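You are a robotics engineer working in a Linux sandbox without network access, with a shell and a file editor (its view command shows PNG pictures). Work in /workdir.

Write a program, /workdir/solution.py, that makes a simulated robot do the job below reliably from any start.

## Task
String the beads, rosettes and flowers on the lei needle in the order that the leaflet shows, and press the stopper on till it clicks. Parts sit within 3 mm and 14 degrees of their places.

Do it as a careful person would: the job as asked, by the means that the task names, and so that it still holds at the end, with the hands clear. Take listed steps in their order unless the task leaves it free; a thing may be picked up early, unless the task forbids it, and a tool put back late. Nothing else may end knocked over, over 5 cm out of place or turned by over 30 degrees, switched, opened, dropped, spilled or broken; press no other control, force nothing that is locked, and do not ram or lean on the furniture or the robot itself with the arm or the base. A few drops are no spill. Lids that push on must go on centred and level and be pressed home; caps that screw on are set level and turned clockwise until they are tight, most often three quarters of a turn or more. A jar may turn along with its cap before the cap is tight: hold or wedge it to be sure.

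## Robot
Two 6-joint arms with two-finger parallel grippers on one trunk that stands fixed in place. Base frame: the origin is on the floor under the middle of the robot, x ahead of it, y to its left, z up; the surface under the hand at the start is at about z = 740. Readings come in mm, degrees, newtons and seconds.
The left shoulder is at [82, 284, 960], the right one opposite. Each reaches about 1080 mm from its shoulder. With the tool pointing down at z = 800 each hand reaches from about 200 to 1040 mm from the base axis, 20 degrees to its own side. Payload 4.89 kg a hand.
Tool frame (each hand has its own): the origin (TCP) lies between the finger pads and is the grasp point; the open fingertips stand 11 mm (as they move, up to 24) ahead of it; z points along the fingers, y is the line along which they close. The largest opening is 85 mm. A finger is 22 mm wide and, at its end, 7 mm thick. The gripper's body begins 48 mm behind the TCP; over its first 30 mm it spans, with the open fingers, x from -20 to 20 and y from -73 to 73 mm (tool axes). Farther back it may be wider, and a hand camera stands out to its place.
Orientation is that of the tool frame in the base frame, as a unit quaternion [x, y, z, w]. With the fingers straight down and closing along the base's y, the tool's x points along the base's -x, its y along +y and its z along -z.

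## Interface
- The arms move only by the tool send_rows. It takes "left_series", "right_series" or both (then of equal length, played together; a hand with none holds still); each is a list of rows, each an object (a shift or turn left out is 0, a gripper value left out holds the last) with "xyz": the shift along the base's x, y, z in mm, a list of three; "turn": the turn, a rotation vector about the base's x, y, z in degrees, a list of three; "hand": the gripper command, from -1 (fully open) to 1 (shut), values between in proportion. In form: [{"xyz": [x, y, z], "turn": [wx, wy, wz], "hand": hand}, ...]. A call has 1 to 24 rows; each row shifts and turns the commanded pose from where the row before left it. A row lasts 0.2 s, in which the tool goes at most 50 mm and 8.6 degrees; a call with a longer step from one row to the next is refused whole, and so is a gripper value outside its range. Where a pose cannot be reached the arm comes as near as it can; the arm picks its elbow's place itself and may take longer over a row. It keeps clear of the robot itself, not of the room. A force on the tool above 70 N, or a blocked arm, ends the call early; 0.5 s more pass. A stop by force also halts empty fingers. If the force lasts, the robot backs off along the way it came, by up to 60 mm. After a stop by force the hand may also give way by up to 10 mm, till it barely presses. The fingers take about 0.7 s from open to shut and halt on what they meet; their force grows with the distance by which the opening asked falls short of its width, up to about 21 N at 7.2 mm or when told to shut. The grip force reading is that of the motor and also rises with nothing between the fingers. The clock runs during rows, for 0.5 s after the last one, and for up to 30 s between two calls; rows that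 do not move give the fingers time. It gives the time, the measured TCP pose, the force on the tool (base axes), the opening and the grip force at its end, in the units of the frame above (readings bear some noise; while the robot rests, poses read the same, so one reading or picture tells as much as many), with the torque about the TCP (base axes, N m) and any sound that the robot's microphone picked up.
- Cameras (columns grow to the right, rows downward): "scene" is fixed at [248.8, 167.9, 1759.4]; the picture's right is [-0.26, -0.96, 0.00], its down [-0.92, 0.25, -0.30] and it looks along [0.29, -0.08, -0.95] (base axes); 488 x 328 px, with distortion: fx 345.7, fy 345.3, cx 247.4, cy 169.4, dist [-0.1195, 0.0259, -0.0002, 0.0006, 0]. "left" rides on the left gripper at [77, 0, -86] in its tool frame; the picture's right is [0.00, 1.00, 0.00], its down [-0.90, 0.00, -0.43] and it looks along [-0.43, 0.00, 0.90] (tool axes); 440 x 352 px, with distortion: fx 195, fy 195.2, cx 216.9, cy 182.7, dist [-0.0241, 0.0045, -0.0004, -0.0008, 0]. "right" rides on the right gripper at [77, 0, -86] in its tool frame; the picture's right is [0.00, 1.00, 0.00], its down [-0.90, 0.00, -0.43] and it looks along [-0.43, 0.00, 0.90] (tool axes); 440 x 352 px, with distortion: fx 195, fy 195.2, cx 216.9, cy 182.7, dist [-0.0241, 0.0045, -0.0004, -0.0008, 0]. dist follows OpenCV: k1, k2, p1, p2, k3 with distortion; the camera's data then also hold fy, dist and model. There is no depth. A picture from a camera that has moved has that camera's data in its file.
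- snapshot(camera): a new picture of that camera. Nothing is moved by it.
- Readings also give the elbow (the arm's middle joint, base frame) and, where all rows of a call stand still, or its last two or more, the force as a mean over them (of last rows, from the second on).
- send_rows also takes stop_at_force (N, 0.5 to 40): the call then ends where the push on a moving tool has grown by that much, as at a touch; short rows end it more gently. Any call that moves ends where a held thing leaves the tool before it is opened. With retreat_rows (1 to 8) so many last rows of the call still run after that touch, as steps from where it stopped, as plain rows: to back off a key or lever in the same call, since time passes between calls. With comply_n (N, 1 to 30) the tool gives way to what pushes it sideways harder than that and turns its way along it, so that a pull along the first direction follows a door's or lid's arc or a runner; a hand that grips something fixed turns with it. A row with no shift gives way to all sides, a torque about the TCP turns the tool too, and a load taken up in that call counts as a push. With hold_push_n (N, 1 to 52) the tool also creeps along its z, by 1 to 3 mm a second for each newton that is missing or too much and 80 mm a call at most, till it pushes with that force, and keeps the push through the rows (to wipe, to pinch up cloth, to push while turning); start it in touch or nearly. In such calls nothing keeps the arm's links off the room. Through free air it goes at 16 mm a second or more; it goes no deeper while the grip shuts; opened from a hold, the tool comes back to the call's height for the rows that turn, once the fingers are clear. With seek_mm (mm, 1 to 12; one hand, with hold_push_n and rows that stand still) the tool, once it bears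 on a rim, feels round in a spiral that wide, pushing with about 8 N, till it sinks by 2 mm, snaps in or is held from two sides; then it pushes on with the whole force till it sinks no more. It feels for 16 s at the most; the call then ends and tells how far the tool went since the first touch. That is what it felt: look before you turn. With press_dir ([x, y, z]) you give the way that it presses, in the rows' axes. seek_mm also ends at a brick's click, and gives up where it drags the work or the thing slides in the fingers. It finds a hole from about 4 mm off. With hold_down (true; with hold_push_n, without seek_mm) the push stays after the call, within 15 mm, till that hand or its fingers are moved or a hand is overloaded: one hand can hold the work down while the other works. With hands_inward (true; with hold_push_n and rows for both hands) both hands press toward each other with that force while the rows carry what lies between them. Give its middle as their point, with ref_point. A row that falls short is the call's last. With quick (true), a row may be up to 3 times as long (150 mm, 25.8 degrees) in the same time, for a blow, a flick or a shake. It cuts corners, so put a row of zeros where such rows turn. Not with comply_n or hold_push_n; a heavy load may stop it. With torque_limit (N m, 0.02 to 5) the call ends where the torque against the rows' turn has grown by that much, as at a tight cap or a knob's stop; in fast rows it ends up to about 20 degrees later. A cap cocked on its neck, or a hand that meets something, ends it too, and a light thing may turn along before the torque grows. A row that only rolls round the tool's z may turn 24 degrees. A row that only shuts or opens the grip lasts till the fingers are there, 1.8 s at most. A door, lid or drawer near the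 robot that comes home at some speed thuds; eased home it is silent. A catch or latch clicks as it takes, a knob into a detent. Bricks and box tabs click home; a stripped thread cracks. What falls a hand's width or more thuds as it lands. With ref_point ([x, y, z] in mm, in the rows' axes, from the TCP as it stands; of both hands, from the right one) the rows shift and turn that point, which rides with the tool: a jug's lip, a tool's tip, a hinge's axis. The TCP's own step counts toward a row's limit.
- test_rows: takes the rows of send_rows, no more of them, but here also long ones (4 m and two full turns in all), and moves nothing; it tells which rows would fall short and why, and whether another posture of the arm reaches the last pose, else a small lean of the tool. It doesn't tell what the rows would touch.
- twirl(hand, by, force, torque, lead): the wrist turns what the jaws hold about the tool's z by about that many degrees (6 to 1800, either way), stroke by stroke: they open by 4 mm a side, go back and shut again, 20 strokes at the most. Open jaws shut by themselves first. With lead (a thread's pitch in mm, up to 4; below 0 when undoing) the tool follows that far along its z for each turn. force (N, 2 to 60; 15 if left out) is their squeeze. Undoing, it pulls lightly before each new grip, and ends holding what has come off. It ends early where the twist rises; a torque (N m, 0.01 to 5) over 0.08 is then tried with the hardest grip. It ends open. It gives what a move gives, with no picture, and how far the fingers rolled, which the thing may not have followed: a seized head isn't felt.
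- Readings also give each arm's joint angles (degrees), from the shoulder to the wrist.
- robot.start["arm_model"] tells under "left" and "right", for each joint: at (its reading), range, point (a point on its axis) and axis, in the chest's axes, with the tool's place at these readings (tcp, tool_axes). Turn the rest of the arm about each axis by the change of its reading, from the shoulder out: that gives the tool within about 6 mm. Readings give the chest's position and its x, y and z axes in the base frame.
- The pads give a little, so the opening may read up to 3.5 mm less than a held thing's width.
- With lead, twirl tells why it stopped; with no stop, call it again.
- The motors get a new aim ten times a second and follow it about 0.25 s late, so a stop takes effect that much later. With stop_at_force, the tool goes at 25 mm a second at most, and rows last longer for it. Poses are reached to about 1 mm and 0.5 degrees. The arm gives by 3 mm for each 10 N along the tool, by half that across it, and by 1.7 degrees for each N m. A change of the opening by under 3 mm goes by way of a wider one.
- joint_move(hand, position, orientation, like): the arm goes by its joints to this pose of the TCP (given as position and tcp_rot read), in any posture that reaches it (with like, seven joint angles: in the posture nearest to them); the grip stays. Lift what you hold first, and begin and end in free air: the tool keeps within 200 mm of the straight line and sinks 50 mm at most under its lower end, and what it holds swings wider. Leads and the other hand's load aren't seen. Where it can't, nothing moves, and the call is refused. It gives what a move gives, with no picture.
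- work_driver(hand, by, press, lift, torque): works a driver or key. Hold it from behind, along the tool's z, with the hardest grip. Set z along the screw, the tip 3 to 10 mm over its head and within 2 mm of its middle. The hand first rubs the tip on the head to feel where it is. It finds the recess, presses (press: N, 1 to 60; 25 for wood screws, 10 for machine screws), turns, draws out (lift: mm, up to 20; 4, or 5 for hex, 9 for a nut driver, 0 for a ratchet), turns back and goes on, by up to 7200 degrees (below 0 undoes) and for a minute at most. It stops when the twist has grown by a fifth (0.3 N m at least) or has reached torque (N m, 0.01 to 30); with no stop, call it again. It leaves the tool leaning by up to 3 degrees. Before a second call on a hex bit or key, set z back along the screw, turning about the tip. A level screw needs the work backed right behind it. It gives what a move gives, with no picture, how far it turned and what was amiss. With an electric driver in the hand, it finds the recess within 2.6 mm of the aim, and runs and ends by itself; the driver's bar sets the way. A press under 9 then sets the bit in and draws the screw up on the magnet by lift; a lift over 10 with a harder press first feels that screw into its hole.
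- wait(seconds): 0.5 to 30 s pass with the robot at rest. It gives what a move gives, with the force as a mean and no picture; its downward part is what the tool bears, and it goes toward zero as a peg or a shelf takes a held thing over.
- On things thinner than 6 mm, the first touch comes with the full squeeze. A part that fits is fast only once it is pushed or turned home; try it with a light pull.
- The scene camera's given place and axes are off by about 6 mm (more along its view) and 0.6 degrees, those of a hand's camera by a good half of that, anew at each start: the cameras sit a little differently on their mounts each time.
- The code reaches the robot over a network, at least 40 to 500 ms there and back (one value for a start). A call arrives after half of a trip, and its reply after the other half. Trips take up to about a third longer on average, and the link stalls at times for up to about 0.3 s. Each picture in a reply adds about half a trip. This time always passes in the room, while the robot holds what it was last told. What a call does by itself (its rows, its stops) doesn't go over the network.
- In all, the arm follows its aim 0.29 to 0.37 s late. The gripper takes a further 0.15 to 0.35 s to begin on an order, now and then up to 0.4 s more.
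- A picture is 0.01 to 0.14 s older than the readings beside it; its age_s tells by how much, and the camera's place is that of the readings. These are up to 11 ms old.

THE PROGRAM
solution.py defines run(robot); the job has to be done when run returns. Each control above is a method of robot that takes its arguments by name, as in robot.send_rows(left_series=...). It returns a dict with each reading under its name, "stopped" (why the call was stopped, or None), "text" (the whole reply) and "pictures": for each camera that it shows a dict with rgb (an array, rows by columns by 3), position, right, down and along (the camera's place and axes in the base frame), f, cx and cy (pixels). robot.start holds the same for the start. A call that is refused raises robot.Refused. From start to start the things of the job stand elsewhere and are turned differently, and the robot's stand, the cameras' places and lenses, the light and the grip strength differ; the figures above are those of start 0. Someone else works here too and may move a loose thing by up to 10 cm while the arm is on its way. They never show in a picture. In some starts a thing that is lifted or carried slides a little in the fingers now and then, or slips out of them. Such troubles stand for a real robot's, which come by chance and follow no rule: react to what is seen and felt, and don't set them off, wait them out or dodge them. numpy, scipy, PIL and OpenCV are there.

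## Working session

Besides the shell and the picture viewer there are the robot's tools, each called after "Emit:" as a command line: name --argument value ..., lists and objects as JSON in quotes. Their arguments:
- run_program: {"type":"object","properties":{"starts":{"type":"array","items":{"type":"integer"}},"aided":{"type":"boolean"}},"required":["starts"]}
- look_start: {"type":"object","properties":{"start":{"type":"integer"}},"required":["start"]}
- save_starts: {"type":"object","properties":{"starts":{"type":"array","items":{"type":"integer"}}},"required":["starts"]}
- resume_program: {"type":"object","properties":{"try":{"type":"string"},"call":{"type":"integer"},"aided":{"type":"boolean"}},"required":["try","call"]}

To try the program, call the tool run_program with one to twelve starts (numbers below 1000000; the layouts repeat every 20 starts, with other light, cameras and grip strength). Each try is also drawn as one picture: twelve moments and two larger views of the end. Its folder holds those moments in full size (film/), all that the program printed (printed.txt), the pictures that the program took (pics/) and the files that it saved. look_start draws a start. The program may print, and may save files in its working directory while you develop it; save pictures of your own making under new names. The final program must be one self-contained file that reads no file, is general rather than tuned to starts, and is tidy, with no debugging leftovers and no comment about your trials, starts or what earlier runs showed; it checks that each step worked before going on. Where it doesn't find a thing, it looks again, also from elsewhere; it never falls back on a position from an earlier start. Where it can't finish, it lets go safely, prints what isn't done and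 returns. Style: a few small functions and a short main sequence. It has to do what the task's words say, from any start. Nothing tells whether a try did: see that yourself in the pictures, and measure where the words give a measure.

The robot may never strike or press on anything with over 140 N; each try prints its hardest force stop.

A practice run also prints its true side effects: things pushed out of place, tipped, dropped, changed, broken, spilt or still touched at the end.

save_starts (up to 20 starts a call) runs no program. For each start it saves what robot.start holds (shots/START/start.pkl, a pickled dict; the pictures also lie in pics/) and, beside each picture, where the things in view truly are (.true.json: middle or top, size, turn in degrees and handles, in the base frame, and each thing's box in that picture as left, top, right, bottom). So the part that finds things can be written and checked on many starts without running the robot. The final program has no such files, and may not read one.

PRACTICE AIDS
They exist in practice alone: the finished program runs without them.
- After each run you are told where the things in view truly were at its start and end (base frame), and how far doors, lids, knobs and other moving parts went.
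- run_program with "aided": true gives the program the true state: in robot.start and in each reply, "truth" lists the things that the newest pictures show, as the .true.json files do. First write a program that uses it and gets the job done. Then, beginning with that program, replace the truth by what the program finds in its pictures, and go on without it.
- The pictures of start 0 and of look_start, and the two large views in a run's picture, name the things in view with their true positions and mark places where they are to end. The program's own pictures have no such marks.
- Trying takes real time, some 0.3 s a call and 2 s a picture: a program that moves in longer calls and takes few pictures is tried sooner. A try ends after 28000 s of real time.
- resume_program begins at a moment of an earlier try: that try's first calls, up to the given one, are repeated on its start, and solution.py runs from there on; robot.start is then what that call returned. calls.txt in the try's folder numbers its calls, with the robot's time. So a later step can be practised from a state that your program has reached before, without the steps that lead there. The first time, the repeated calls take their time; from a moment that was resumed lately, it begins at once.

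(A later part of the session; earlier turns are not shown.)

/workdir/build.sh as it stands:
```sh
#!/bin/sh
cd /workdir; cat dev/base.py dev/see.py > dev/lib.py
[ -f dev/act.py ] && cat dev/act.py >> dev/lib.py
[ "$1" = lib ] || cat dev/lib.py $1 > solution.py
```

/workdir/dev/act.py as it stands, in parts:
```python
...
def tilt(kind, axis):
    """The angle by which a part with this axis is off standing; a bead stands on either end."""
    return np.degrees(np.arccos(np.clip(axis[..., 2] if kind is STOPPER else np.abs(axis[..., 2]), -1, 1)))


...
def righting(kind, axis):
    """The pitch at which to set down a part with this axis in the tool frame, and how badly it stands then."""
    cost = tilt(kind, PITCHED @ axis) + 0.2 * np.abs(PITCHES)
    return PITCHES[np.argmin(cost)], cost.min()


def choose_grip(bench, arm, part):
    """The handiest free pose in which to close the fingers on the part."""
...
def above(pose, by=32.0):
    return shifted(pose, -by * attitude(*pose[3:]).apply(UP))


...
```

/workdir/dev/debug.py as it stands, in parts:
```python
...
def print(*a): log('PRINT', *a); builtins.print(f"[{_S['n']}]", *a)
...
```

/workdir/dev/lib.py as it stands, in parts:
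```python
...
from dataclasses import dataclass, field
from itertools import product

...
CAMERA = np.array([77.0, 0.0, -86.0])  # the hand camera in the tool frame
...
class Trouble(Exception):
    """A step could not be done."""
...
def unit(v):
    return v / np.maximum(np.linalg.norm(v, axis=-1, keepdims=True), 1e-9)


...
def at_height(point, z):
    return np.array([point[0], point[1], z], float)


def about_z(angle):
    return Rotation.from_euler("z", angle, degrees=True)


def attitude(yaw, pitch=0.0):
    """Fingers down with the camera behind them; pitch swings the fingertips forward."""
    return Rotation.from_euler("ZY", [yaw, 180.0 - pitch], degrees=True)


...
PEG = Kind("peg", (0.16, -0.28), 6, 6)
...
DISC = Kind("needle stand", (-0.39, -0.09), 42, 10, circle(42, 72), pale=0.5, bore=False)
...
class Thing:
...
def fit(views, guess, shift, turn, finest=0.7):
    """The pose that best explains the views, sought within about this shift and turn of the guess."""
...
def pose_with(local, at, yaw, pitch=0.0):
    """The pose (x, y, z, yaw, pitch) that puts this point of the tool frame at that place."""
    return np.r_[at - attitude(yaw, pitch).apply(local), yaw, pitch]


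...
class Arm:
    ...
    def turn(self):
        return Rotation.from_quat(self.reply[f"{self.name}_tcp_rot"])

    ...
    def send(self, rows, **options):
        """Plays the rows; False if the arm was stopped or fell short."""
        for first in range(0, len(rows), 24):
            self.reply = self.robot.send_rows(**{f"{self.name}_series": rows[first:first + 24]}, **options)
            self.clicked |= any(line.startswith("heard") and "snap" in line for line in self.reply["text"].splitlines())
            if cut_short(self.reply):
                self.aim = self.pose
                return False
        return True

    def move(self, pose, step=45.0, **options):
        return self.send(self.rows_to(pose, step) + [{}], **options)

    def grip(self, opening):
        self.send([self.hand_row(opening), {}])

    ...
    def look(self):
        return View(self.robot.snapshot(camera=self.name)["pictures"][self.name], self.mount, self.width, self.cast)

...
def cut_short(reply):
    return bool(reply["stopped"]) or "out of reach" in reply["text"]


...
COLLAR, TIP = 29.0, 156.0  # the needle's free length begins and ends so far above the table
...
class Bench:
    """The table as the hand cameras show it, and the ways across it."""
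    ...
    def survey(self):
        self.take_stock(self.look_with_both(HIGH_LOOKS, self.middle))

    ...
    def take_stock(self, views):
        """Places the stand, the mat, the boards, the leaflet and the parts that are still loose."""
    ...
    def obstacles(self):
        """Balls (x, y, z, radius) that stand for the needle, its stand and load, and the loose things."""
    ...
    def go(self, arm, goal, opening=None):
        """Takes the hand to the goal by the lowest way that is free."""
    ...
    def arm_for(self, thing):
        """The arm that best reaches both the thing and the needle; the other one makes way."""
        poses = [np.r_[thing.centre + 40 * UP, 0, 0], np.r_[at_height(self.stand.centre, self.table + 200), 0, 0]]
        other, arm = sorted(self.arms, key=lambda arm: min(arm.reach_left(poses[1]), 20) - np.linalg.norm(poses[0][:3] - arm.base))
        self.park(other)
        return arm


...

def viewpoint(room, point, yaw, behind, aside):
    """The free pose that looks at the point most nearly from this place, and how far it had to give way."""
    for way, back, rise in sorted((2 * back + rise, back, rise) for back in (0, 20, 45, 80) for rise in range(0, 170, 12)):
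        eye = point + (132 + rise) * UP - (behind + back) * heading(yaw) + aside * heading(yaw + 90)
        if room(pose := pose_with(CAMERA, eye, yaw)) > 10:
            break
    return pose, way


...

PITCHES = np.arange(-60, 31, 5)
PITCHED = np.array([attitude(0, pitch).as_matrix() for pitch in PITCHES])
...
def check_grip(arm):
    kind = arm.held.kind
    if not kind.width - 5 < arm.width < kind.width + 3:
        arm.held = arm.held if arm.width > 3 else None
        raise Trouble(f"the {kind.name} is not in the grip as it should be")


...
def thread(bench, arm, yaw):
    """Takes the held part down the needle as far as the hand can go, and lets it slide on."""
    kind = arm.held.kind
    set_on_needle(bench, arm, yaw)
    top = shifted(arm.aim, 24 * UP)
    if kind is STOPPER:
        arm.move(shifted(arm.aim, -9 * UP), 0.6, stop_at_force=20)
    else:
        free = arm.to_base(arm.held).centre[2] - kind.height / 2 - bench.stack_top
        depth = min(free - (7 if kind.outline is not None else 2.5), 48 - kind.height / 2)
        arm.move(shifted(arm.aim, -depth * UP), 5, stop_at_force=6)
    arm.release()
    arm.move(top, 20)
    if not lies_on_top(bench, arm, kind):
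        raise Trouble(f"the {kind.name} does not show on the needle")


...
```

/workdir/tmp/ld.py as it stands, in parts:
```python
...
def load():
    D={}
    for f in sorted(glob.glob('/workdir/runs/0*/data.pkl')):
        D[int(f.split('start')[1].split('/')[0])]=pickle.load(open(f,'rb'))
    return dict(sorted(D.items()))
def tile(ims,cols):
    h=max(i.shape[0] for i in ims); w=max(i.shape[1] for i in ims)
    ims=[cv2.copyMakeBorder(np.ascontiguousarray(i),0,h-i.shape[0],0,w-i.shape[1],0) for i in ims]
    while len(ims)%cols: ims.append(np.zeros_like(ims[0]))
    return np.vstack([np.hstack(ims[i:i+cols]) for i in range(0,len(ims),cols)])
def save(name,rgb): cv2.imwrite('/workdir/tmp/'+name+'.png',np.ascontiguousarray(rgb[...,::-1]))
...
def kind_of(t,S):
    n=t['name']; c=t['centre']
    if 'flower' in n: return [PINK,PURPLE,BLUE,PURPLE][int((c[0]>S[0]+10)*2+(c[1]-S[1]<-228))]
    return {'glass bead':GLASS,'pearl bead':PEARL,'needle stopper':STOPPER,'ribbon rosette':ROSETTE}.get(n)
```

Emit:
run_program --starts '[34,22,36]' --aided true

```text
start 34: the program ran to its end; ended at 878 s after 524 calls; force stops 0; side effects: none; picture: runs/013_start34/film.png
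truly, at the start (base frame, mm): glass bead middle [734.0, 125.0, 757.0], turned 96.0 degrees; ribbon rosette middle [670.0, 148.0, 762.0], turned -73.0 degrees; lei flower middle [570.0, -310.0, 761.0], turned -56.0 degrees; pearl bead middle [737.0, -236.0, 757.0], turned -70.0 degrees; ribbon rosette middle [670.0, 240.0, 762.0], turned -22.0 degrees; lei flower middle [670.0, -225.0, 761.0], turned -5.0 degrees; glass bead middle [485.0, 76.0, 747.0], turned -74.0 degrees; ribbon rosette middle [570.0, 148.0, 762.0], turned 29.0 degrees; lei flower middle [570.0, -225.0, 761.0], turned 46.0 degrees; pearl bead middle [480.0, -243.0, 747.0], turned 5.0 degrees; ribbon rosette middle [570.0, 240.0, 762.0], turned 80.0 degrees; lei flower middle [670.0, -310.0, 761.0], turned 97.0 degrees; glass bead middle [459.0, -87.0, 747.0], turned -178.0 degrees; needle stopper middle [626.0, -392.0, 748.0], turned 8.0 degrees; strand rosette board middle [620.0, 163.0, 751.0], turned -90.0 degrees; strand petal board middle [620.0, -243.0, 751.0], turned -90.0 degrees
truly, at the end (base frame, mm): glass bead middle [610.0, -41.0, 875.0], turned 96.0 degrees; ribbon rosette middle [611.0, -41.0, 860.0], turned 45.0 degrees; lei flower middle [611.0, -41.0, 791.0], turned 0.0 degrees; pearl bead middle [611.0, -41.0, 850.0], turned -66.0 degrees; ribbon rosette middle [611.0, -40.0, 835.0], turned -3.0 degrees; lei flower middle [610.0, -41.0, 816.0], turned -47.0 degrees; glass bead middle [611.0, -41.0, 776.0], turned -61.0 degrees; ribbon rosette middle [611.0, -40.0, 786.0], turned -86.0 degrees; lei flower middle [611.0, -41.0, 841.0], turned 91.0 degrees; pearl bead middle [611.0, -40.0, 801.0], turned 10.0 degrees; ribbon rosette middle [611.0, -41.0, 810.0], turned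 -45.0 degrees; lei flower middle [611.0, -41.0, 865.0], turned 131.0 degrees; glass bead middle [611.0, -40.0, 825.0], turned -165.0 degrees; needle stopper middle [611.0, -40.0, 895.0], turned -110.0 degrees; strand petal board middle [620.0, -243.0, 751.0], turned -90.0 degrees; strand rosette board middle [620.0, 163.0, 751.0], turned -90.0 degrees
[288] Trying again: the right hand was held up on its way.

start 22: the program ran to its end; ended at 349 s after 203 calls; force stops 0; side effects: none; picture: runs/013_start22/film.png
truly, at the start (base frame, mm): glass bead middle [906.0, 312.0, 748.0], turned -77.0 degrees; ribbon rosette middle [820.0, 199.0, 762.0], turned -73.0 degrees; lei flower middle [711.0, -266.0, 761.0], turned -60.0 degrees; pearl bead middle [691.0, 5.0, 750.0], turned -18.0 degrees; ribbon rosette middle [820.0, 291.0, 762.0], turned -22.0 degrees; lei flower middle [817.0, -188.0, 761.0], turned -9.0 degrees; glass bead middle [856.0, 86.0, 757.0], turned -83.0 degrees; ribbon rosette middle [720.0, 199.0, 762.0], turned 29.0 degrees; lei flower middle [717.0, -181.0, 761.0], turned 42.0 degrees; pearl bead middle [607.0, 84.0, 747.0], turned -178.0 degrees; ribbon rosette middle [720.0, 291.0, 762.0], turned 80.0 degrees; lei flower middle [811.0, -273.0, 761.0], turned 93.0 degrees; glass bead middle [832.0, 33.0, 750.0], turned -38.0 degrees; needle stopper middle [852.0, -109.0, 761.0], turned 104.0 degrees; strand petal board middle [766.0, -202.0, 751.0], turned -94.0 degrees; lei needle stand middle [760.0, 10.0, 820.0], turned -90.0 degrees
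truly, at the end (base frame, mm): glass bead middle [906.0, 312.0, 748.0], turned -77.0 degrees; ribbon rosette middle [820.0, 199.0, 762.0], turned -73.0 degrees; lei flower middle [711.0, -266.0, 761.0], turned -60.0 degrees; pearl bead middle [691.0, 5.0, 750.0], turned -18.0 degrees; ribbon rosette middle [820.0, 291.0, 762.0], turned -22.0 degrees; lei flower middle [817.0, -188.0, 761.0], turned -9.0 degrees; glass bead middle [856.0, 86.0, 757.0], turned -83.0 degrees; ribbon rosette middle [720.0, 199.0, 762.0], turned 29.0 degrees; lei flower middle [717.0, -181.0, 761.0], turned 42.0 degrees; pearl bead middle [607.0, 84.0, 747.0], turned -178.0 degrees; ribbon rosette middle [720.0, 291.0, 762.0], turned 80.0 degrees; lei flower middle [811.0, -273.0, 761.0], turned 93.0 degrees; glass bead middle [832.0, 33.0, 750.0], turned -38.0 degrees; needle stopper middle [852.0, -109.0, 761.0], turned 104.0 degrees; strand rosette board middle [770.0, 213.0, 751.0], turned -90.0 degrees; strand petal board middle [766.0, -202.0, 751.0], turned -94.0 degrees
[40] Trying again: the left hand was held up on its way.
[62] Trying again: the left hand was held up on its way.
[84] Trying again: the left hand was held up on its way.
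[106] Trying again: the left hand was held up on its way.
[128] Trying again: the left hand was held up on its way.
[150] Trying again: the left hand was held up on its way.
[172] Trying again: the left hand was held up on its way.
[202] Trying again: the left hand was held up on its way.
[202] Not done: the glass bead could not be strung; 0 of 14 parts are on the needle.

start 36: the program ran to its end; ended at 876 s after 610 calls; force stops 0; side effects: none; picture: runs/013_start36/film.png
truly, at the start (base frame, mm): glass bead middle [570.0, 258.0, 747.0], turned -160.0 degrees; ribbon rosette middle [770.0, 249.0, 762.0], turned -73.0 degrees; lei flower middle [670.0, -211.0, 761.0], turned -56.0 degrees; pearl bead middle [826.0, 89.0, 750.0], turned 131.0 degrees; ribbon rosette middle [770.0, 341.0, 762.0], turned -22.0 degrees; lei flower middle [770.0, -126.0, 761.0], turned -5.0 degrees; glass bead middle [615.0, 381.0, 757.0], turned 36.0 degrees; ribbon rosette middle [670.0, 249.0, 762.0], turned 29.0 degrees; lei flower middle [670.0, -126.0, 761.0], turned 46.0 degrees; pearl bead middle [566.0, -177.0, 747.0], turned 156.0 degrees; ribbon rosette middle [670.0, 341.0, 762.0], turned 80.0 degrees; lei flower middle [770.0, -211.0, 761.0], turned 97.0 degrees; glass bead middle [837.0, 276.0, 757.0], turned 149.0 degrees; needle stopper middle [868.0, -91.0, 748.0], turned 54.0 degrees; strand petal board middle [720.0, -143.0, 751.0], turned -90.0 degrees; lei needle stand middle [710.0, 60.0, 820.0], turned -90.0 degrees
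truly, at the end (base frame, mm): ribbon rosette middle [711.0, 59.0, 860.0], turned 45.0 degrees; lei flower middle [711.0, 60.0, 791.0], turned 0.0 degrees; ribbon rosette middle [711.0, 59.0, 835.0], turned -3.0 degrees; lei flower middle [711.0, 59.0, 816.0], turned -45.0 degrees; ribbon rosette middle [711.0, 59.0, 811.0], turned -42.0 degrees; lei flower middle [711.0, 60.0, 841.0], turned 89.0 degrees; ribbon rosette middle [711.0, 60.0, 786.0], turned -90.0 degrees; lei flower middle [711.0, 59.0, 865.0], turned 135.0 degrees; glass bead middle [710.0, 60.0, 875.0], turned 152.0 degrees; needle stopper middle [868.0, -91.0, 748.0], turned 54.0 degrees; strand rosette board middle [721.0, 262.0, 751.0], turned -90.0 degrees; strand petal board middle [720.0, -143.0, 751.0], turned -90.0 degrees; lei needle stand middle [710.0, 60.0, 820.0], turned -90.0 degrees; strand cutting mat middle [720.0, 60.0, 741.0], turned -90.0 degrees
[448] Trying again: the right hand was held up on its way.
[471] Trying again: the right hand was held up on its way.
[494] Trying again: the right hand was held up on its way.
[517] Trying again: the right hand was held up on its way.
[540] Trying again: the right hand was held up on its way.
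[563] Trying again: the right hand was held up on its way.
[586] Trying again: the right hand was held up on its way.
[609] Trying again: the right hand was held up on its way.
[609] Not done: the stopper could not be strung; 13 of 14 parts are on the needle.
```

```bash
cd /workdir; grep -n -B7 -m2 "PRINT" runs/013_start22/log.txt | cut -c1-260; echo; grep -n -B8 -m1 "PRINT" runs/013_start36/log.txt | cut -c1-260; echo; grep -n -B8 -m1 "PRINT" runs/013_start34/log.txt | cut -c1-260
```

```text
8-[  36   35.9]  fit pics[14, 16, 18, 20, 22, 15, 17, 19, 21, 23] <board [ 766.03 -202.43  749.85] ax[0. 0. 1.] yaw-4 s[ 0.27  0.3  -0.14  0.03  0.36  0.45  0.53  0.69  0.65  0.61]> d [ -1.47 -11.93   0.  ] TRUE err[ 0.03 -0.43 -1.15] yaw-94.0 tilt0
9-[  36   35.9] =stock 739.8499999999999 <glass bead [903.5  312.5  751.85] ax[0. 0. 1.] yaw0 s0.2> <glass bead [829.5   34.5  751.85] ax[0. 0. 1.] yaw0 s0.1> <glass bead [859.5   88.5  751.85] ax[0. 0. 1.] yaw0 s0.09> <rosette [721.5  198.5  759.85] ax[0. 0. 
10-[  36   35.9] fetch  glass bead
11-[  37   61.0]     > r 6  [ 656.6 -399.5  971.2] F [-0.5  0.4 -0.4] w 85.5 0.0 
12-[  37   61.0]  inspect  left <glass bead [903.5  312.5  751.85] ax[0. 0. 1.] yaw0 s0.2>
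13-[  38   63.8]      > l 9  [847.9 363.5 797.9] F [ 0.3 -0.8 -0.4] w 85.2 0.1 
14-[  40   66.4]      > l 7  [932.  224.9 957.7] F [ 0.3  0.1 -0.3] w 85.2 0.0  left hand out of reach, approached as far as the arm can: row 6 (row 6: joint 3 at its end (1 is at the shoulder); short by 11.0 mm and 0.0 degrees)
15:[  40   66.4] PRINT Trying again: the left hand was held up on its way.
--
26-[  57   96.6] lies_on_top  left glass bead
27-[  58   98.8]     > l 6  [758.4  11.8 940.7] F [ 0.4  0.  -0.2] w 85.2 0.1 
28-[  59   98.8] =lies_on_top False
29-[  59   98.8] fetch  glass bead
30-[  59   98.8]  inspect  left <glass bead [903.5  312.5  751.85] ax[0. 0. 1.] yaw0 s0.2>
31-[  60  102.3]      > l 10  [845.2 366.1 797.7] F [-0.5  0.2  0.5] w 85.2 0.1 
32-[  62  105.0]      > l 7  [932.4 228.2 958.7] F [0.1 0.5 0.6] w 85.2 0.0  left hand out of reach, approached as far as the arm can: row 6 (row 6: joint 3 at its end (1 is at the shoulder); short by 11.0 mm and 0.0 degrees)
33:[  62  105.0] PRINT Trying again: the left hand was held up on its way.

553-[ 442  616.6]  lies_on_top  left glass bead
554-[ 443  617.7]      > l 2  [712.1  59.1 939. ] F [-0.5  0.  -0.3] w 29.2 0.1 
555-[ 444  617.7]  =lies_on_top True
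556-[ 444  617.7] fetch  stopper
557-[ 445  620.5]     > l 9  [605.2 397.8 972. ] F [0.6 0.5 0.3] w 29.2 0.0 
558-[ 445  620.5]  inspect  right <stopper [866.11 -88.61 751.85] ax[0. 0. 1.] yaw0 s0.11>
559-[ 446  623.2]      > r 10  [ 809.6 -143.   801.4] F [-0.1 -0.2  0.6] w 85.3 0.0 
560-[ 448  625.1]      > r 7  [877.1 -36.1 924.5] F [-0.5 -0.5 -0.4] w 85.3 0.1  right hand out of reach, approached as far as the arm can: row 5 (row 5: joint 3 at its end (1 is at the shoulder); short by 21.0 mm and 0.0 degrees)
561:[ 448  625.1] PRINT Trying again: the right hand was held up on its way.

346-[ 285  472.7]      > r 2  [ 569.9 -226.4  781.9] F [-0.6  1.1 -0.1] w 32.6 21.9 
347-[ 286  474.4]      > r 4  [ 569.8 -226.2  795.2] F [-0.1 -0.5 -0.1] w 32.6 21.9 
348-[ 287  476.1]      > r 4  [ 569.2 -226.3  821.9] F [ 0.1  0.5 -0.5] w 32.6 21.4 
349-[ 287  476.1]  =held <pink flower [-0.13  0.   19.43] ax[-0. -0. -1.] yaw-135 s0.0>
350-[ 287  476.1] thread  right 0
351-[ 287  476.1]  set_on_needle  right 0
352-[ 287  476.1]   find_needle  right 45.0488332673354
353-[ 288  478.5]       > r 9  [638.6 -93.4 907.6] F [-0.5  0.5 -0.4] w 0.0 16.8 STOP stopped in row 8 (right hand): the held thing left the tool;
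354:[ 288  478.5] PRINT Trying again: the right hand was held up on its way.
```

```bash
cd /workdir && grep -A32 "fetch  stopper" runs/013_start34/log.txt | cut -c1-210 | head -48
```

```text
[ 460  766.4] fetch  stopper
[ 461  770.2]     > l 12  [489.  400.8 969.9] F [-1.1 -0.2 -0.1] w 30.0 0.1 
[ 461  770.2]  inspect  right <stopper [ 625.04 -388.77  752.3 ] ax[0. 0. 1.] yaw0 s0.14>
[ 462  772.5]      > r 7  [ 641.9 -463.4  798.6] F [-0.8  0.4 -0.2] w 85.1 0.1 
[ 464  774.9]      > r 5  [ 641.3 -312.9  799.4] F [0.  0.9 0.2] w 85.1 0.1 
[ 466  777.0]      > r 4  [ 696.7 -389.7  798.3] F [0.1 0.9 0.5] w 85.1 0.0 
[ 468  779.8]      > r 4  [ 722.1 -488.8  799.2] F [-0.2  0.   0.3] w 85.1 0.0 
[ 470  782.2]      > r 5  [ 606.9 -389.   797.3] F [-0.3 -0.7  0.5] w 85.1 0.0 
[ 472  784.6]      > r 5  [ 721.3 -289.5  798.5] F [-0.6 -0.1  0.3] w 85.1 0.0 
[ 473  784.6]  =inspect pics[139, 140, 141, 142, 143, 144] <stopper [ 626.56 -391.31  748.17] ax[ 0.12 -0.99  0.04] yaw7 s[0.52 0.49 0.58 0.6  0.5  0.53]> TRUE err[0.56 0.69 0.17] yaw8.0 tilt90
[ 473  784.6]  pick  right <stopper [ 626.56 -391.31  748.17] ax[ 0.12 -0.99  0.04] yaw7 s[0.52 0.49 0.58 0.6  0.5  0.53]>
[ 473  784.6]   =choose_grip [ 627.28 -396.75  767.04   97.5    25.  ]
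[ 474  789.8]      > r 13  [ 629.2 -411.1  796.6] F [0.1 0.  0.5] w 28.1 0.0 
[ 475  791.4]      > r 3  [ 628.4 -402.8  779.2] F [ 0.1  0.  -0.5] w 27.7 0.1 
[ 476  791.4]   fit pics[145] <stopper [ 626.23 -391.48  748.17] ax[ 0.12 -0.99  0.04] yaw7 s[0.46]> d [-0.33 -0.17  0.  ] TRUE err[0.23 0.52 0.17] yaw8.0 tilt90
[ 477  794.0]      > r 6 {'stop_at_force': 4} [ 627.4 -396.8  767.4] F [0.6 0.1 0.6] w 27.7 0.1 
[ 478  795.7]      > r 2  [ 627.4 -396.8  767.4] F [0.1 0.1 0.1] w 15.8 21.5 
[ 479  797.4]      > r 4  [ 627.5 -397.1  781.1] F [-0.3  0.9  0.3] w 15.8 21.9 
[ 480  799.2]      > r 4  [ 628.9 -410.8  804.1] F [ 0.7 -0.5 -0.1] w 15.8 22.3 
[ 480  799.2]  =held <stopper [ 3.14  0.   19.77] ax[ 0.89  0.01 -0.46] yaw-87 s0.0>
[ 480  799.2]  set_down  right
[ 481  804.9]      > r 24  [ 365.7 -103.   794.7] F [-0.3 -0.4 -0.1] w 15.8 21.7 
[ 482  806.3]      > r 2  [353.8 -89.9 793.6] F [-1.1 -0.8 -0.1] w 15.8 21.6 
[ 483  808.0]      > r 4  [353.9 -89.7 768.8] F [-0.7  0.   0.6] w 15.8 22.4 
[ 484  810.5]      > r 14 {'stop_at_force': 2.5} [354.3 -90.1 761.7] F [-0.2 -0.1  1.1] w 15.8 21.6 STOP stopped in row 9 (right hand): the force on the tool changed
[ 485  811.8]      > r 2  [354.3 -90.1 761.7] F [ 0.1 -0.2 -1. ] w 15.8 22.6 
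[ 486  813.5]      > r 2  [353.7 -90.5 761.8] F [ 0.3 -0.2  0. ] w 27.6 0.0 
[ 487  815.3]      > r 4  [353.8 -90.8 807.1] F [-0.9 -0.3 -0.5] w 27.6 0.0 
[ 487  815.3]  inspect  right <stopper [354.34 -71.4  750.3 ] ax[0. 0. 1.] yaw0 s1.0>
[ 488  819.1]      > r 14  [ 370.9 -146.2  795.8] F [-0.3 -0.2 -0.1] w 84.7 0.0 
[ 490  821.4]      > r 5  [370.8   4.8 795.6] F [-0.4 -0.1 -0.3] w 84.7 0.0 
[ 492  823.6]      > r 4  [426.2 -71.2 795.2] F [-0.3 -0.2  0.3] w 84.7 0.0 
[ 493  823.6]  =inspect pics[146, 147, 148] <stopper [353.59 -72.86 750.33] ax[0. 0. 1.] yaw0 s[0.45 0.49 0.56]> TRUE err[-0.41  0.14  0.33] yaw-109.0 tilt0
```

```bash
cd /workdir && sed -n 355,400p runs/013_start34/log.txt | grep -v "> r\|> l" | cut -c1-230; grep "=stock" runs/013_start34/log.txt | tail -1| sed 's/> </\n/g' | cut -c1-80; for s in 34 36; do grep -A1 "follow_held" runs/013_start$s/log.txt | grep " fit" | sed 's/ax\[[^]]*\]//; s/.*fit pics//' | cut -c1-150; grep -c "stop_at_force': 3.5.*STOP" runs/013_start$s/log.txt; done; grep heard runs/013_start3[46]/log.txt | cut -c1-200
```

```text
[ 288  478.5] clear_hands 
[ 288  478.5]  set_down  right
[ 310  507.8] take_stock  [pics[88, 90, 92, 94, 96],pics[89, 91, 93, 95, 97]]
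[ 310  507.8]  fit pics[88, 90, 92, 94, 96, 89, 91, 93, 95, 97] <needle stand [609.58 -40.04 751.3 ] ax[0. 0. 1.] yaw0 s[0.42 0.38 0.23 0.23 0.28 0.33 0.34 0.18 0.28 0.17]> d [0.55 0.73 0.  ] 
[ 310  507.8]  fit pics[88, 90, 92, 94, 96, 89, 91, 93, 95, 97] <leaflet [898.94 -54.1  874.3 ] ax[-0.87  0.01  0.5 ] yaw-1 s[0.13 0.17 0.16 0.   0.1  0.11 0.17 0.16 0.04 0.08]> d [ 47.9  -13.33   0.  ] 
[ 310  507.8]  fit pics[88, 90, 92, 94, 96, 89, 91, 93, 95, 97] <mat [620.11 -39.65 743.3 ] ax[0. 0. 1.] yaw-0 s[0.42 0.6  0.47 0.46 0.42 0.46 0.58 0.46 0.46 0.4 ]> d [21.07  1.12  0.  ] 
[ 310  507.8]  fit pics[88, 90, 92, 94, 96, 89, 91, 93, 95, 97] <board [619.34 163.53 750.3 ] ax[0. 0. 1.] yaw0 s[ 0.42  0.69  0.68  0.63  0.59  0.23  0.48 -0.34  0.    0.34]> d [20.3  1.3  0. ] TRUE err[-0.66  0.53 -0.7 ] yaw-90.
[ 310  507.8]  fit pics[88, 90, 92, 94, 96, 89, 91, 93, 95, 97] <board [ 621.14 -244.21  750.3 ] ax[0. 0. 1.] yaw0 s[ 0.22  0.44 -0.17  0.02  0.29  0.42  0.67  0.66  0.61  0.56]> d [22.11 -0.44  0.  ] TRUE err[ 1.14 -1.21 -0.7 ] y
[ 310  507.8] =stock 740.3 <glass bead [733.04 123.23 752.3 ] ax[0. 0. 1.] yaw0 s0.1> <rosette [673.04 147.23 760.3 ] ax[0. 0. 1.] yaw0 s0.07> <purple flower [ 671.04 -310.77  760.3 ] ax[0. 0. 1.] yaw0 s0.14> <pearl bead [ 743.04 
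[ 311  521.8] lies_on_top  right pink flower
[ 313  524.0] =lies_on_top False
[ 313  524.0] fetch  pink flower
[ 313  524.0]  inspect  right <pink flower [ 591.04 -182.77  760.3 ] ax[0. 0. 1.] yaw0 s0.13>
[ 319  532.8]  =inspect pics[99, 100, 101] <pink flower [ 592.84 -181.44  753.56] ax[0. 0. 1.] yaw-123 s[0.72 0.52 0.75]> TRUE err[-0.16 -0.44  1.56] yaw57.0 tilt0
[ 319  532.8]  pick  right <pink flower [ 592.84 -181.44  753.56] ax[0. 0. 1.] yaw-123 s[0.72 0.52 0.75]>
[ 319  532.8]   =choose_grip [ 592.84 -181.44  773.47   12.07    0.  ]
[ 323  537.8]   fit pics[102] <pink flower [ 592.63 -181.41  753.56] ax[0. 0. 1.] yaw-123 s[0.7]> d [-0.22  0.03  0.  ] TRUE err[-0.37 -0.41  1.56] yaw57.0 tilt0
[ 327  545.5]  =held <pink flower [ 0.1   0.   20.63] ax[-0.  0. -1.] yaw-45 s0.0>
[ 327  545.5] thread  right 0
[ 327  545.5]  set_on_needle  right 0
[ 327  545.5]   find_needle  right 45.222690159606856
[ 331  552.5]    fit pics[103, 104] <needle stand [609.77 -40.17 751.3 ] ax[0. 0. 1.] yaw0 s[0.46 0.41]> d [0.73 0.6  0.  ] TRUE err[ -0.23  -0.17 -68.7 ] yaw-90.0 tilt0
[ 331  552.5]    =needle_line [610.27 -40.12 751.3 ]
[ 331  552.5]   =find_needle [610.27 -40.12 751.3 ]
[ 310  507.8] =stock 740.3 <glass bead [733.04 123.23 752.3 ] ax[0. 0. 1.] yaw0 
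rosette [673.04 147.23 760.3 ] ax[0. 0. 1.] yaw0 s0.07
purple flower [ 671.04 -310.77  760.3 ] ax[0. 0. 1.] yaw0 s0.14
pearl bead [ 743.04 -236.77  752.3 ] ax[0. 0. 1.] yaw0 s0.14
pink flower [ 591.04 -182.77  760.3 ] ax[0. 0. 1.] yaw0 s0.13
stopper [ 625.04 -388.77  752.3 ] ax[0. 0. 1.] yaw0 s0.14> 12
[26] <glass bead [610.05 -41.94 915.93]  yaw-0 s[0.85]> d [0.14 0.08 0.  ] TRUE err[-0.95  0.06 -0.07] yaw-72.0 tilt1
[34] <rosette [609.28 -42.66 910.56]  yaw-92 s[0.84]> d [-0.4  -1.27  0.  ] TRUE err[-0.72 -0.66  1.56] yaw-92.0 tilt0
[42] <purple flower [611.48 -40.02 911.7 ]  yaw180 s[0.76]> d [-0.05 -0.4   0.  ] TRUE err[-0.52 -0.02  1.7 ] yaw0.0 tilt1
[50] <pearl bead [610.69 -39.16 917.12]  yaw-0 s[0.61]> d [0.54 0.82 0.  ] TRUE err[0.69 0.84 0.12] yaw6.0 tilt1
[58] <rosette [607.69 -41.32 910.47]  yaw133 s[0.83]> d [-0.75 -0.6   0.  ] TRUE err[-0.31 -0.32  1.47] yaw-45.0 tilt1
[66] <blue flower [610.49 -39.97 910.46]  yaw46 s[0.76]> d [-0.24 -0.03  0.  ] TRUE err[0.49 0.03 0.46] yaw-44.0 tilt1
[74] <glass bead [611.7  -39.2  916.05]  yaw-0 s[0.89]> d [0.18 0.22 0.  ] TRUE err[ 0.7  -0.2  -0.95] yaw-155.0 tilt0
[82] <rosette [609.25 -40.57 912.41]  yaw3 s[0.9]> d [-1.22 -0.43  0.  ] TRUE err[-0.75 -0.57  2.41] yaw1.0 tilt2
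[105] <pink flower [610.97 -39.14 912.17]  yaw-90 s[0.75]> d [0.95 0.7  0.  ] TRUE err[ 0.97  0.86 -0.83] yaw90.0 tilt4
[113] <pearl bead [609.55 -39.41 916.05]  yaw-0 s[0.43]> d [-1.14  0.07  0.  ] TRUE err[-0.45 -0.41 -0.95] yaw-68.0 tilt2
[121] <rosette [607.86 -39.09 911.54]  yaw44 s[0.88]> d [-1.23  0.1   0.  ] TRUE err[-1.14 -0.09  1.54] yaw44.0 tilt1
[129] <purple flower [610.36 -41.58 910.95]  yaw-134 s[0.77]> d [-0.99 -0.05  0.  ] TRUE err[-0.64 -0.58  0.95] yaw135.0 tilt2
[137] <glass bead [610.49 -40.36 916.09]  yaw0 s[0.84]> d [ 0.44 -0.2   0.  ] TRUE err[ 0.49 -0.36 -0.91] yaw96.0 tilt0
[152] <stopper [609.04 -40.92 918.32]  yaw0 s[0.53]> d [-1.97  0.32  0.  ] TRUE err[-1.96  0.08  0.32] yaw-110.0 tilt0
[153] <stopper [612.7  -41.44 915.22]  yaw0 s[0.52]> d [ 0.76 -0.32  0.  ] TRUE err[-1.3  -0.44  0.22] yaw-110.0 tilt0
1
[26] <glass bead [710.35  59.5  912.73]  yaw0 s[0.89]> d [-0.38 -0.36  0.  ] TRUE err[ 1.35 -0.5  -1.27] yaw-158.0 tilt1
[34] <rosette [714.62  56.15 912.42]  yaw90 s[0.82]> d [ 0.72 -2.    0.  ] TRUE err[ 0.62 -0.85  0.42] yaw-90.0 tilt3
[42] <purple flower [710.64  57.92 910.82]  yaw90 s[0.75]> d [0.27 0.8  0.  ] TRUE err[-0.36  0.92  0.82] yaw0.0 tilt1
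[50] <pearl bead [712.58  59.29 914.47]  yaw7 s[0.55]> d [ 1.66 -1.18  0.  ] TRUE err[ 2.58 -0.71 -1.53] yaw139.0 tilt0
[51] <pearl bead [709.54  61.09 910.08]  yaw7 s[0.55]> d [-1.02  1.95  0.  ] TRUE err[ 1.54  1.09 -0.92] yaw139.0 tilt1
[59] <rosette [710.86  57.3  911.59]  yaw-47 s[0.82]> d [ 0.37 -0.16  0.  ] TRUE err[ 0.86 -0.7   0.59] yaw-45.0 tilt2
[67] <blue flower [706.59  61.64 906.76]  yaw-135 s[0.75]> d [-1.03  0.77  0.  ] TRUE err[-0.41  0.64  0.76] yaw-45.0 tilt1
[75] <glass bead [709.31  58.79 915.13]  yaw0 s[0.88]> d [ 0.18 -1.01  0.  ] TRUE err[ 1.31 -1.21 -0.87] yaw35.0 tilt1
[83] <rosette [711.14  60.71 911.55]  yaw-178 s[0.88]> d [-0.51 -0.9   0.  ] TRUE err[ 1.14 -0.29  0.55] yaw0.0 tilt1
[91] <pink flower [708.3   61.14 907.55]  yaw1 s[0.72]> d [0.05 0.76 0.  ] TRUE err[-0.7   0.14  0.55] yaw90.0 tilt2
[99] <pearl bead [706.45  62.9  914.46]  yaw-0 s[0.54]> d [-1.31  1.06  0.  ] TRUE err[-1.55  0.9   0.46] yaw157.0 tilt1
[107] <rosette [713.04  59.35 911.69]  yaw-134 s[0.79]> d [-0.08 -0.94  0.  ] TRUE err[ 0.04 -0.65  0.69] yaw44.0 tilt1
[115] <purple flower [711.19  60.66 910.04]  yaw-44 s[0.78]> d [0.01 0.38 0.  ] TRUE err[-0.81  0.66  1.04] yaw135.0 tilt1
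[123] <glass bead [713.17  57.69 913.49]  yaw-0 s[0.88]> d [-0.37 -0.77  0.  ] TRUE err[ 1.17 -1.31 -0.51] yaw151.0 tilt0
1
runs/013_start34/log.txt:[  56   95.4]     > l 2  [604.4 -39.8 876. ] F [ 0.8 -0.2  0.3] w 29.4 0.0  heard: thud
runs/013_start34/log.txt:[ 518  867.5]     > r 16 {'stop_at_force': 20} [611.  -40.  914.3] F [-2.8 -0.5 11.4] w 15.5 22.0  heard: snap
```

```bash
cd /workdir && ls -l --time-style=full-iso runs/013_start*/{solution.py,log.txt,film.png} runs/012_start21/{solution.py,film.png} | awk '{print $7,$9}'; cd tmp; cat > v5.py <<'E'
from ld import *
ims=[]
for run,ids,arms in [('013_start36',[50,51,99],'lrr'),('013_start34',[50,113,152,26,74],'rrrll')]:
    P=pickle.load(open(f'../runs/{run}/pics.pkl','rb'))
    for i in ids:
        ims.append(cv2.resize(P['pics'][i]['rgb'][180:270,172:262],None,fx=4,fy=4,interpolation=cv2.INTER_CUBIC))
save('a',tile(ims,4))
E
python3 v5.py
```

```text
00:00:00.000000000 runs/012_start21/film.png
19:36:17.918649834 runs/012_start21/solution.py
00:00:00.000000000 runs/013_start22/film.png
20:20:38.207879906 runs/013_start22/log.txt
20:12:09.303065024 runs/013_start22/solution.py
00:00:00.000000000 runs/013_start34/film.png
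20:35:37.807839506 runs/013_start34/log.txt
20:12:10.112587364 runs/013_start34/solution.py
00:00:00.000000000 runs/013_start36/film.png
20:36:28.199837243 runs/013_start36/log.txt
20:12:09.281331746 runs/013_start36/solution.py
```

View /workdir/tmp/a.png

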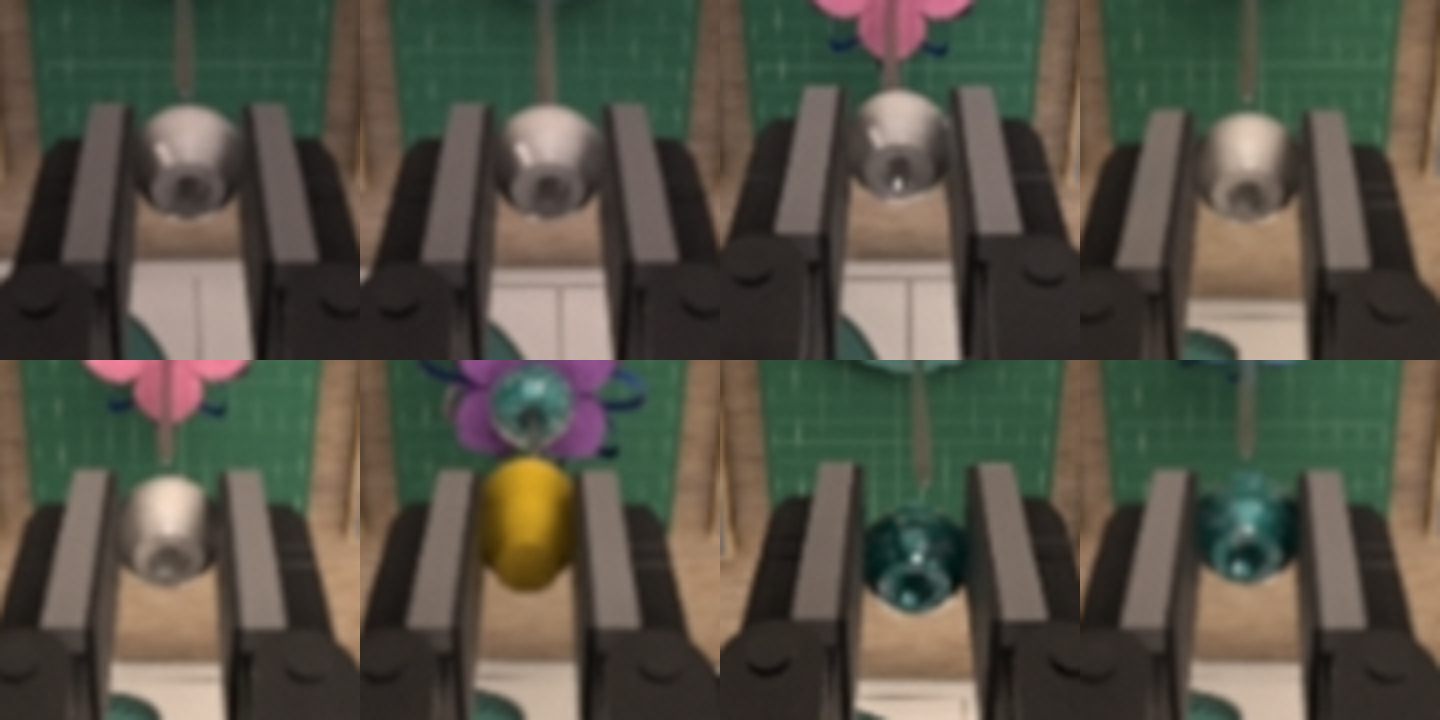

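```bash
cd /workdir && python3 - <<'E'
s=open('dev/act.py').read()
def rep(a,b,cnt=1):
    global s
    assert s.count(a)>=1,a
    s=s.replace(a,b,cnt)
i=s.index("def viewpoint("); j=s.index("PITCHES = ")
s=s[:i]+'''def viewpoints(bench, arm, point):
    """Free poses from which the hand's camera sees the point, each from as new a side as is handy."""
    room, balls = bench.room(arm, 85.0), bench.obstacles()
    offsets, options = balls[:, :3] - point, []
    for yaw, pitch, ahead, aside in product(range(-120, 121, 30), (0, 20, 40), (0.03, 0.42), (0, 0.56, -0.56)):
        sight = np.array([-ahead, aside, 1])
        back = -attitude(yaw, pitch).apply(unit(sight))
        along = offsets @ back
        clear = (np.linalg.norm(offsets - along[:, None] * back, axis=1) - balls[:, 3])[along > 14].min(initial=12)
        for depth in (130, 155, 190, 240):
            if room(pose := pose_with(CAMERA + depth * sight, point, yaw, pitch)) > 10:
                options.append((0.6 * depth + 0.25 * abs(yaw) + 0.8 * pitch - 8 * clear, pose, back))
                break
    taken = []
    while options:
        def cost(option):
            alike = [max(55 - np.degrees(np.arccos(min(option[2] @ back, 1))), 0) for back in taken]
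            return option[0] + 0.2 * abs(option[1][3] - arm.aim[3]) + 0.04 * np.sum(np.square(alike))
        options.sort(key=cost)
        _, pose, back = options.pop(0)
        taken.append(back)
        yield pose
    raise Trouble("there is no way to look closely at a part")


def inspect(bench, arm, guess):
    """Looks closely at a part from three sides, or six if it does not stand, and gives its pose."""
    poses, kind, views = viewpoints(bench, arm, guess.centre), guess.kind, []
    for _ in range(2):
        for pose in islice(poses, 3):
            bench.go(arm, pose, 85.0)
            views.append(arm.look())
        part = standing = fit(views, Thing(kind, guess.centre), (6, 6, 9), (0, 0, 120 * (kind.outline is not None)))
        if kind.outline is None:
            part = max((fit(views, Thing(kind, standing.centre), (3, 3, 3), (150, 150, 150)) for _ in range(3)),
                       key=lambda part: part.score.sum())
        if standing.score.mean() > part.score.mean() - 0.035:
            part = standing
            break
    if part.score.min() < 0.25:
        bench.doubts.append(guess.centre)
        raise Trouble(f"the {kind.name} is not where it was")
    return part


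'''+s[j:]
rep("""            if cut_short(self.reply):
                self.aim = self.pose
                return False
        return True
""","""            if cut_short(self.reply):
                self.aim = self.pose
            if self.held and self.width < 6:
                kind, self.held = self.held.kind, None
                self.grip(30.0)
                raise Trouble(f"the {kind.name} has slipped out of the fingers")
            if cut_short(self.reply):
                return False
        return True
""")
rep("""        arm.held = arm.held if arm.width > 3 else None
""","")
rep("""        depth = min(free - (7 if kind.outline is not None else 2.5), 48 - kind.height / 2)
""","""        depth = min(free - (7 if kind.outline is not None else 2.5), arm.aim[2] - (bench.table + TIP - 36))
""")
open('dev/act.py','w').write(s)
s=open('dev/base.py').read()
rep("from itertools import product","from itertools import islice, product")
open('dev/base.py','w').write(s)
E
./build.sh dev/debug.py; cd tmp; cat > plan.py <<'E'
"""offline planning check with a kinematic fake robot"""
from ld import *
import lib, json, os, sys
def bench_for(s,D):
    f=f'bench{s}.pkl'
    class R:
        start={'left_position':[550,400,970],'right_position':[550,-400,970],'left_tcp_rot':[0,1,0,0],'right_tcp_rot':[0,1,0,0],'left_grip_width':85,'right_grip_width':85}
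    b=Bench(R); S=D[s]['S']; b.middle=at_height(S+[0,0,0],740)
    if not os.path.exists(f):
        VV=survey(D,s); b.take_stock([VV['left'],VV['right']])
        pickle.dump((b.stand.centre,[(p.kind.name,p.centre,p.turn.as_quat(),z) for p,z in b.plates],[(t.kind.name,t.centre) for t in b.loose]),open(f,'wb'))
    K={k.name:k for k in vars(lib).values() if isinstance(k,Kind)}
    st,pl,lo=pickle.load(open(f,'rb'))
    b.stand=Thing(DISC,st); b.plates=[(Thing(K[n],c,Rotation.from_quat(q)),z) for n,c,q,z in pl]; b.loose=[Thing(K[n],c) for n,c in lo]
    return b
if __name__=='__main__':
    D=load()
    for s in [int(x) for x in sys.argv[1:]] or D:
        b=bench_for(s,D); b.park=lambda a:None
        for t in b.loose:
            if t.kind is PEG or t.kind.outline is not None and s!=22: continue
            a=b.arm_for(t); t0=time.time(); out=[]
            for p in islice(viewpoints(b,a,t.centre),6):
                eye=p[:3]+attitude(*p[3:]).apply(CAMERA); d=eye-t.centre; a.aim=p
                out.append(f"{p[3]:.0f}/{p[4]:.0f}:{np.linalg.norm(d):.0f},{np.degrees(np.arccos(unit(d)[2])):.0f}@{np.degrees(np.arctan2(d[1],d[0])):.0f}")
            print(s,a.name[0],t.kind.name[:5],t.centre[:2].round(),' '.join(out),f"{time.time()-t0:.1f}s")
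E
timeout 560 python3 plan.py 22 36 28
```

```text
22 l glass [904. 312.] 0/0:141,23@180 -30/0:159,35@97 0/0:159,35@-127 0/40:159,66@150 120/0:149,29@27 120/20:141,43@-60 0.2s
22 l glass [830.  34.] 0/0:149,29@93 0/20:149,36@-123 0/20:159,49@143 60/0:130,2@-120 30/40:189,66@-120 0/40:159,66@150 0.3s
22 l glass [856.  84.] 0/0:141,23@180 -30/0:159,35@97 -30/40:141,63@150 60/20:141,43@-120 120/0:149,29@27 120/0:141,23@-60 0.3s
22 l roset [722. 292.] 0/0:149,29@93 0/0:178,29@-93 -30/20:159,49@-173 -30/40:159,66@120 90/0:149,29@-3 30/40:159,66@-120 0.1s
22 l roset [720. 198.] 0/0:130,2@180 0/0:159,35@-127 0/0:149,29@93 30/20:159,49@173 60/0:159,35@-67 -30/40:159,66@120 0.1s
22 l roset [822. 290.] 0/0:130,2@180 0/0:159,35@127 0/0:149,29@-93 -30/20:159,49@-173 -60/0:149,29@33 -60/40:159,66@90 0.1s
22 l roset [822. 198.] 0/0:130,2@180 0/0:159,35@-127 0/0:149,29@93 30/20:159,49@173 90/0:159,35@-37 60/20:159,49@-83 0.2s
22 r purpl [ 712. -266.] 0/0:130,2@180 0/0:159,35@-127 0/0:159,35@127 0/40:141,63@180 -60/0:149,29@33 -60/40:159,66@90 0.1s
22 r purpl [ 812. -274.] 0/0:130,2@180 0/0:159,35@-127 0/0:159,35@127 0/40:141,63@180 -60/0:149,29@33 -60/40:159,66@90 0.1s
22 l pearl [690.   6.] 0/0:159,35@-127 30/0:149,29@123 30/40:159,66@180 60/20:159,49@-83 -30/40:159,66@120 -60/0:218,29@33 0.2s
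22 l pearl [604.  88.] 0/0:130,2@180 0/0:159,35@-127 0/0:159,35@127 0/40:141,63@180 -60/0:149,29@33 -60/40:159,66@90 0.1s
22 r blue  [ 818. -188.] 0/0:130,2@180 0/0:159,35@-127 0/0:159,35@127 0/40:141,63@180 -60/0:149,29@33 -60/20:159,49@83 0.1s
22 r pink  [ 718. -182.] 0/0:130,2@180 0/0:159,35@-127 0/0:159,35@127 0/40:141,63@180 -60/0:149,29@33 -60/20:159,49@83 0.1s
22 r stopp [ 854. -108.] 0/0:149,29@-93 0/0:159,35@127 0/20:159,49@-143 0/0:141,23@180 90/40:159,66@-60 -120/0:141,23@60 0.2s
36 l glass [572. 260.] 0/0:141,23@180 30/0:159,35@-97 -60/0:159,35@67 0/40:159,66@150 0/40:159,66@-150 -90/0:149,29@3 0.1s
36 l glass [616. 380.] 0/0:149,29@93 30/0:149,29@-63 0/20:159,49@-143 0/20:159,49@143 30/0:130,2@-150 0/40:141,63@180 0.1s
36 l glass [840. 276.] 0/0:141,23@180 0/0:159,35@-127 0/0:159,35@127 120/0:149,29@27 120/20:168,43@-60 -30/40:159,66@120 0.4s
36 l pearl [824.  90.] 0/0:141,23@180 0/0:178,29@93 0/0:159,35@-127 0/40:159,66@150 -120/0:149,29@-27 -120/40:159,66@90 0.5s
36 r pearl [ 566. -174.] 0/0:130,2@180 0/0:159,35@-127 0/0:159,35@127 0/40:141,63@180 -90/20:159,49@53 -90/0:149,29@3 0.2s
36 r stopp [864. -90.] 0/0:141,23@180 30/0:159,35@-97 0/20:159,49@143 0/40:159,66@-150 -120/0:141,23@60 -120/0:149,29@-27 0.4s
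28 l glass [834. 317.] -30/0:159,35@-157 0/0:189,35@127 0/40:159,66@-150 0/40:189,66@150 120/20:130,22@-60 120/20:159,49@-97 0.3s
28 l glass [776. 169.] 0/0:141,23@180 0/0:178,29@-93 0/0:178,29@93 0/40:159,66@150 30/40:159,66@-120 120/0:149,29@27 0.3s
28 l glass [576. 135.] 0/0:149,29@93 -30/0:149,29@-123 0/20:159,49@143 0/40:159,66@-150 60/40:159,66@-90 60/0:218,29@-33 0.2s
28 r pearl [ 792. -119.] 0/0:130,2@180 0/0:159,35@-127 0/0:159,35@127 0/40:141,63@180 -60/0:149,29@33 90/20:159,49@-53 0.2s
28 r pearl [ 530. -199.] 0/0:149,29@-93 0/0:159,35@127 0/20:159,49@-143 -60/0:149,29@33 -60/40:159,66@90 0/40:159,66@150 0.1s
28 l stopp [740. 143.] 0/0:130,2@180 0/0:159,35@127 0/0:149,29@-93 0/40:159,66@150 -60/20:159,49@83 -120/0:159,35@7 0.3s
```

```bash
cd /workdir && python3 - <<'E'
s=open('dev/act.py').read()
s=s.replace("    if part.score.min() < 0.25:\n        bench.doubts","    if np.sort(part.score)[1] < 0.28:\n        bench.doubts")
open('dev/act.py','w').write(s)
E
./build.sh dev/debug.py; cd tmp; cat > plan2.py <<'E'
from plan import *
D=load(); rng=np.random.default_rng(1)
def true_things(s):
    out=[]
    import glob
    T=json.load(open(f'../shots/{s%20}/pics/000_scene.true.json'))['things']
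    for t in T:
        k=kind_of(t,D[s]['S'])
        if k is None: continue
        tl=t.get('tilt',0) or 0
        out.append(Thing(k,np.array(t['centre'],float),about_z(t['yaw'])*Rotation.from_euler('x',tl,degrees=True)))
    return out
for s in [int(x) for x in sys.argv[1:]] or D:
    b=bench_for(s,D); b.park=lambda a:None; pegs=[t for t in b.loose if t.kind is PEG]; TT=true_things(s); res=[]
    for t in TT:
        b.loose=pegs+[u for u in TT if u is not t]; a=b.arm_for(t)
        try:
            g=choose_grip(b,a,t); r=b.room(a,t.kind.width+12); 
            fin=righting(t.kind,attitude(*g[3:]).inv().apply(t.axis))
            rest=fin[1]-0.2*abs(fin[0])
            if r(g)<1 or g[4]!=0 or r(above(g))<4 or rest>15: res.append(f"{t.kind.name[:5]}{t.centre[:2]} tilt{tilt(t.kind,t.axis):.0f} y{g[3]:.0f} p{g[4]:.0f} room{r(g):.1f}/{r(above(g)):.1f} rest{rest:.0f}")
        except Trouble as e: res.append(f"!!{t.kind.name}{t.centre} {e}")
    print(s,' | '.join(res),flush=True)
E
timeout 570 python3 plan2.py
```

```text
20 glass[670. 359.] tilt90 y82 p25 room1.2/16.6 rest5
22 glass[906. 312.] tilt90 y8 p25 room2.4/21.4 rest7
23 pearl[ 417. -151.] tilt57 y8 p-25 room1.2/20.4 rest4
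24 glass[757. 127.] tilt90 y8 p25 room2.2/21.4 rest6
25 
27 pearl[ 903. -101.] tilt64 y0 p0 room1.8/12.3 rest64
28 glass[835. 318.] tilt57 y-15 p0 room3.1/19.1 rest16
29 stopp[ 575. -157.] tilt14 y82 p12 room1.1/24.5 rest6
31 glass[845.  77.] tilt43 y-22 p0 room1.1/27.2 rest34
32 glass[804. 128.] tilt72 y0 p0 room1.9/27.2 rest64
34 stopp[ 627. -392.] tilt90 y98 p25 room1.1/30.1 rest5
36 stopp[868. -91.] tilt90 y-22 p0 room2.6/25.2 rest61
39 
```

```bash
cd /workdir; ./build.sh dev/debug.py; python3 -c "import ast;ast.parse(open('solution.py').read())"
```

```text
(no output)
```

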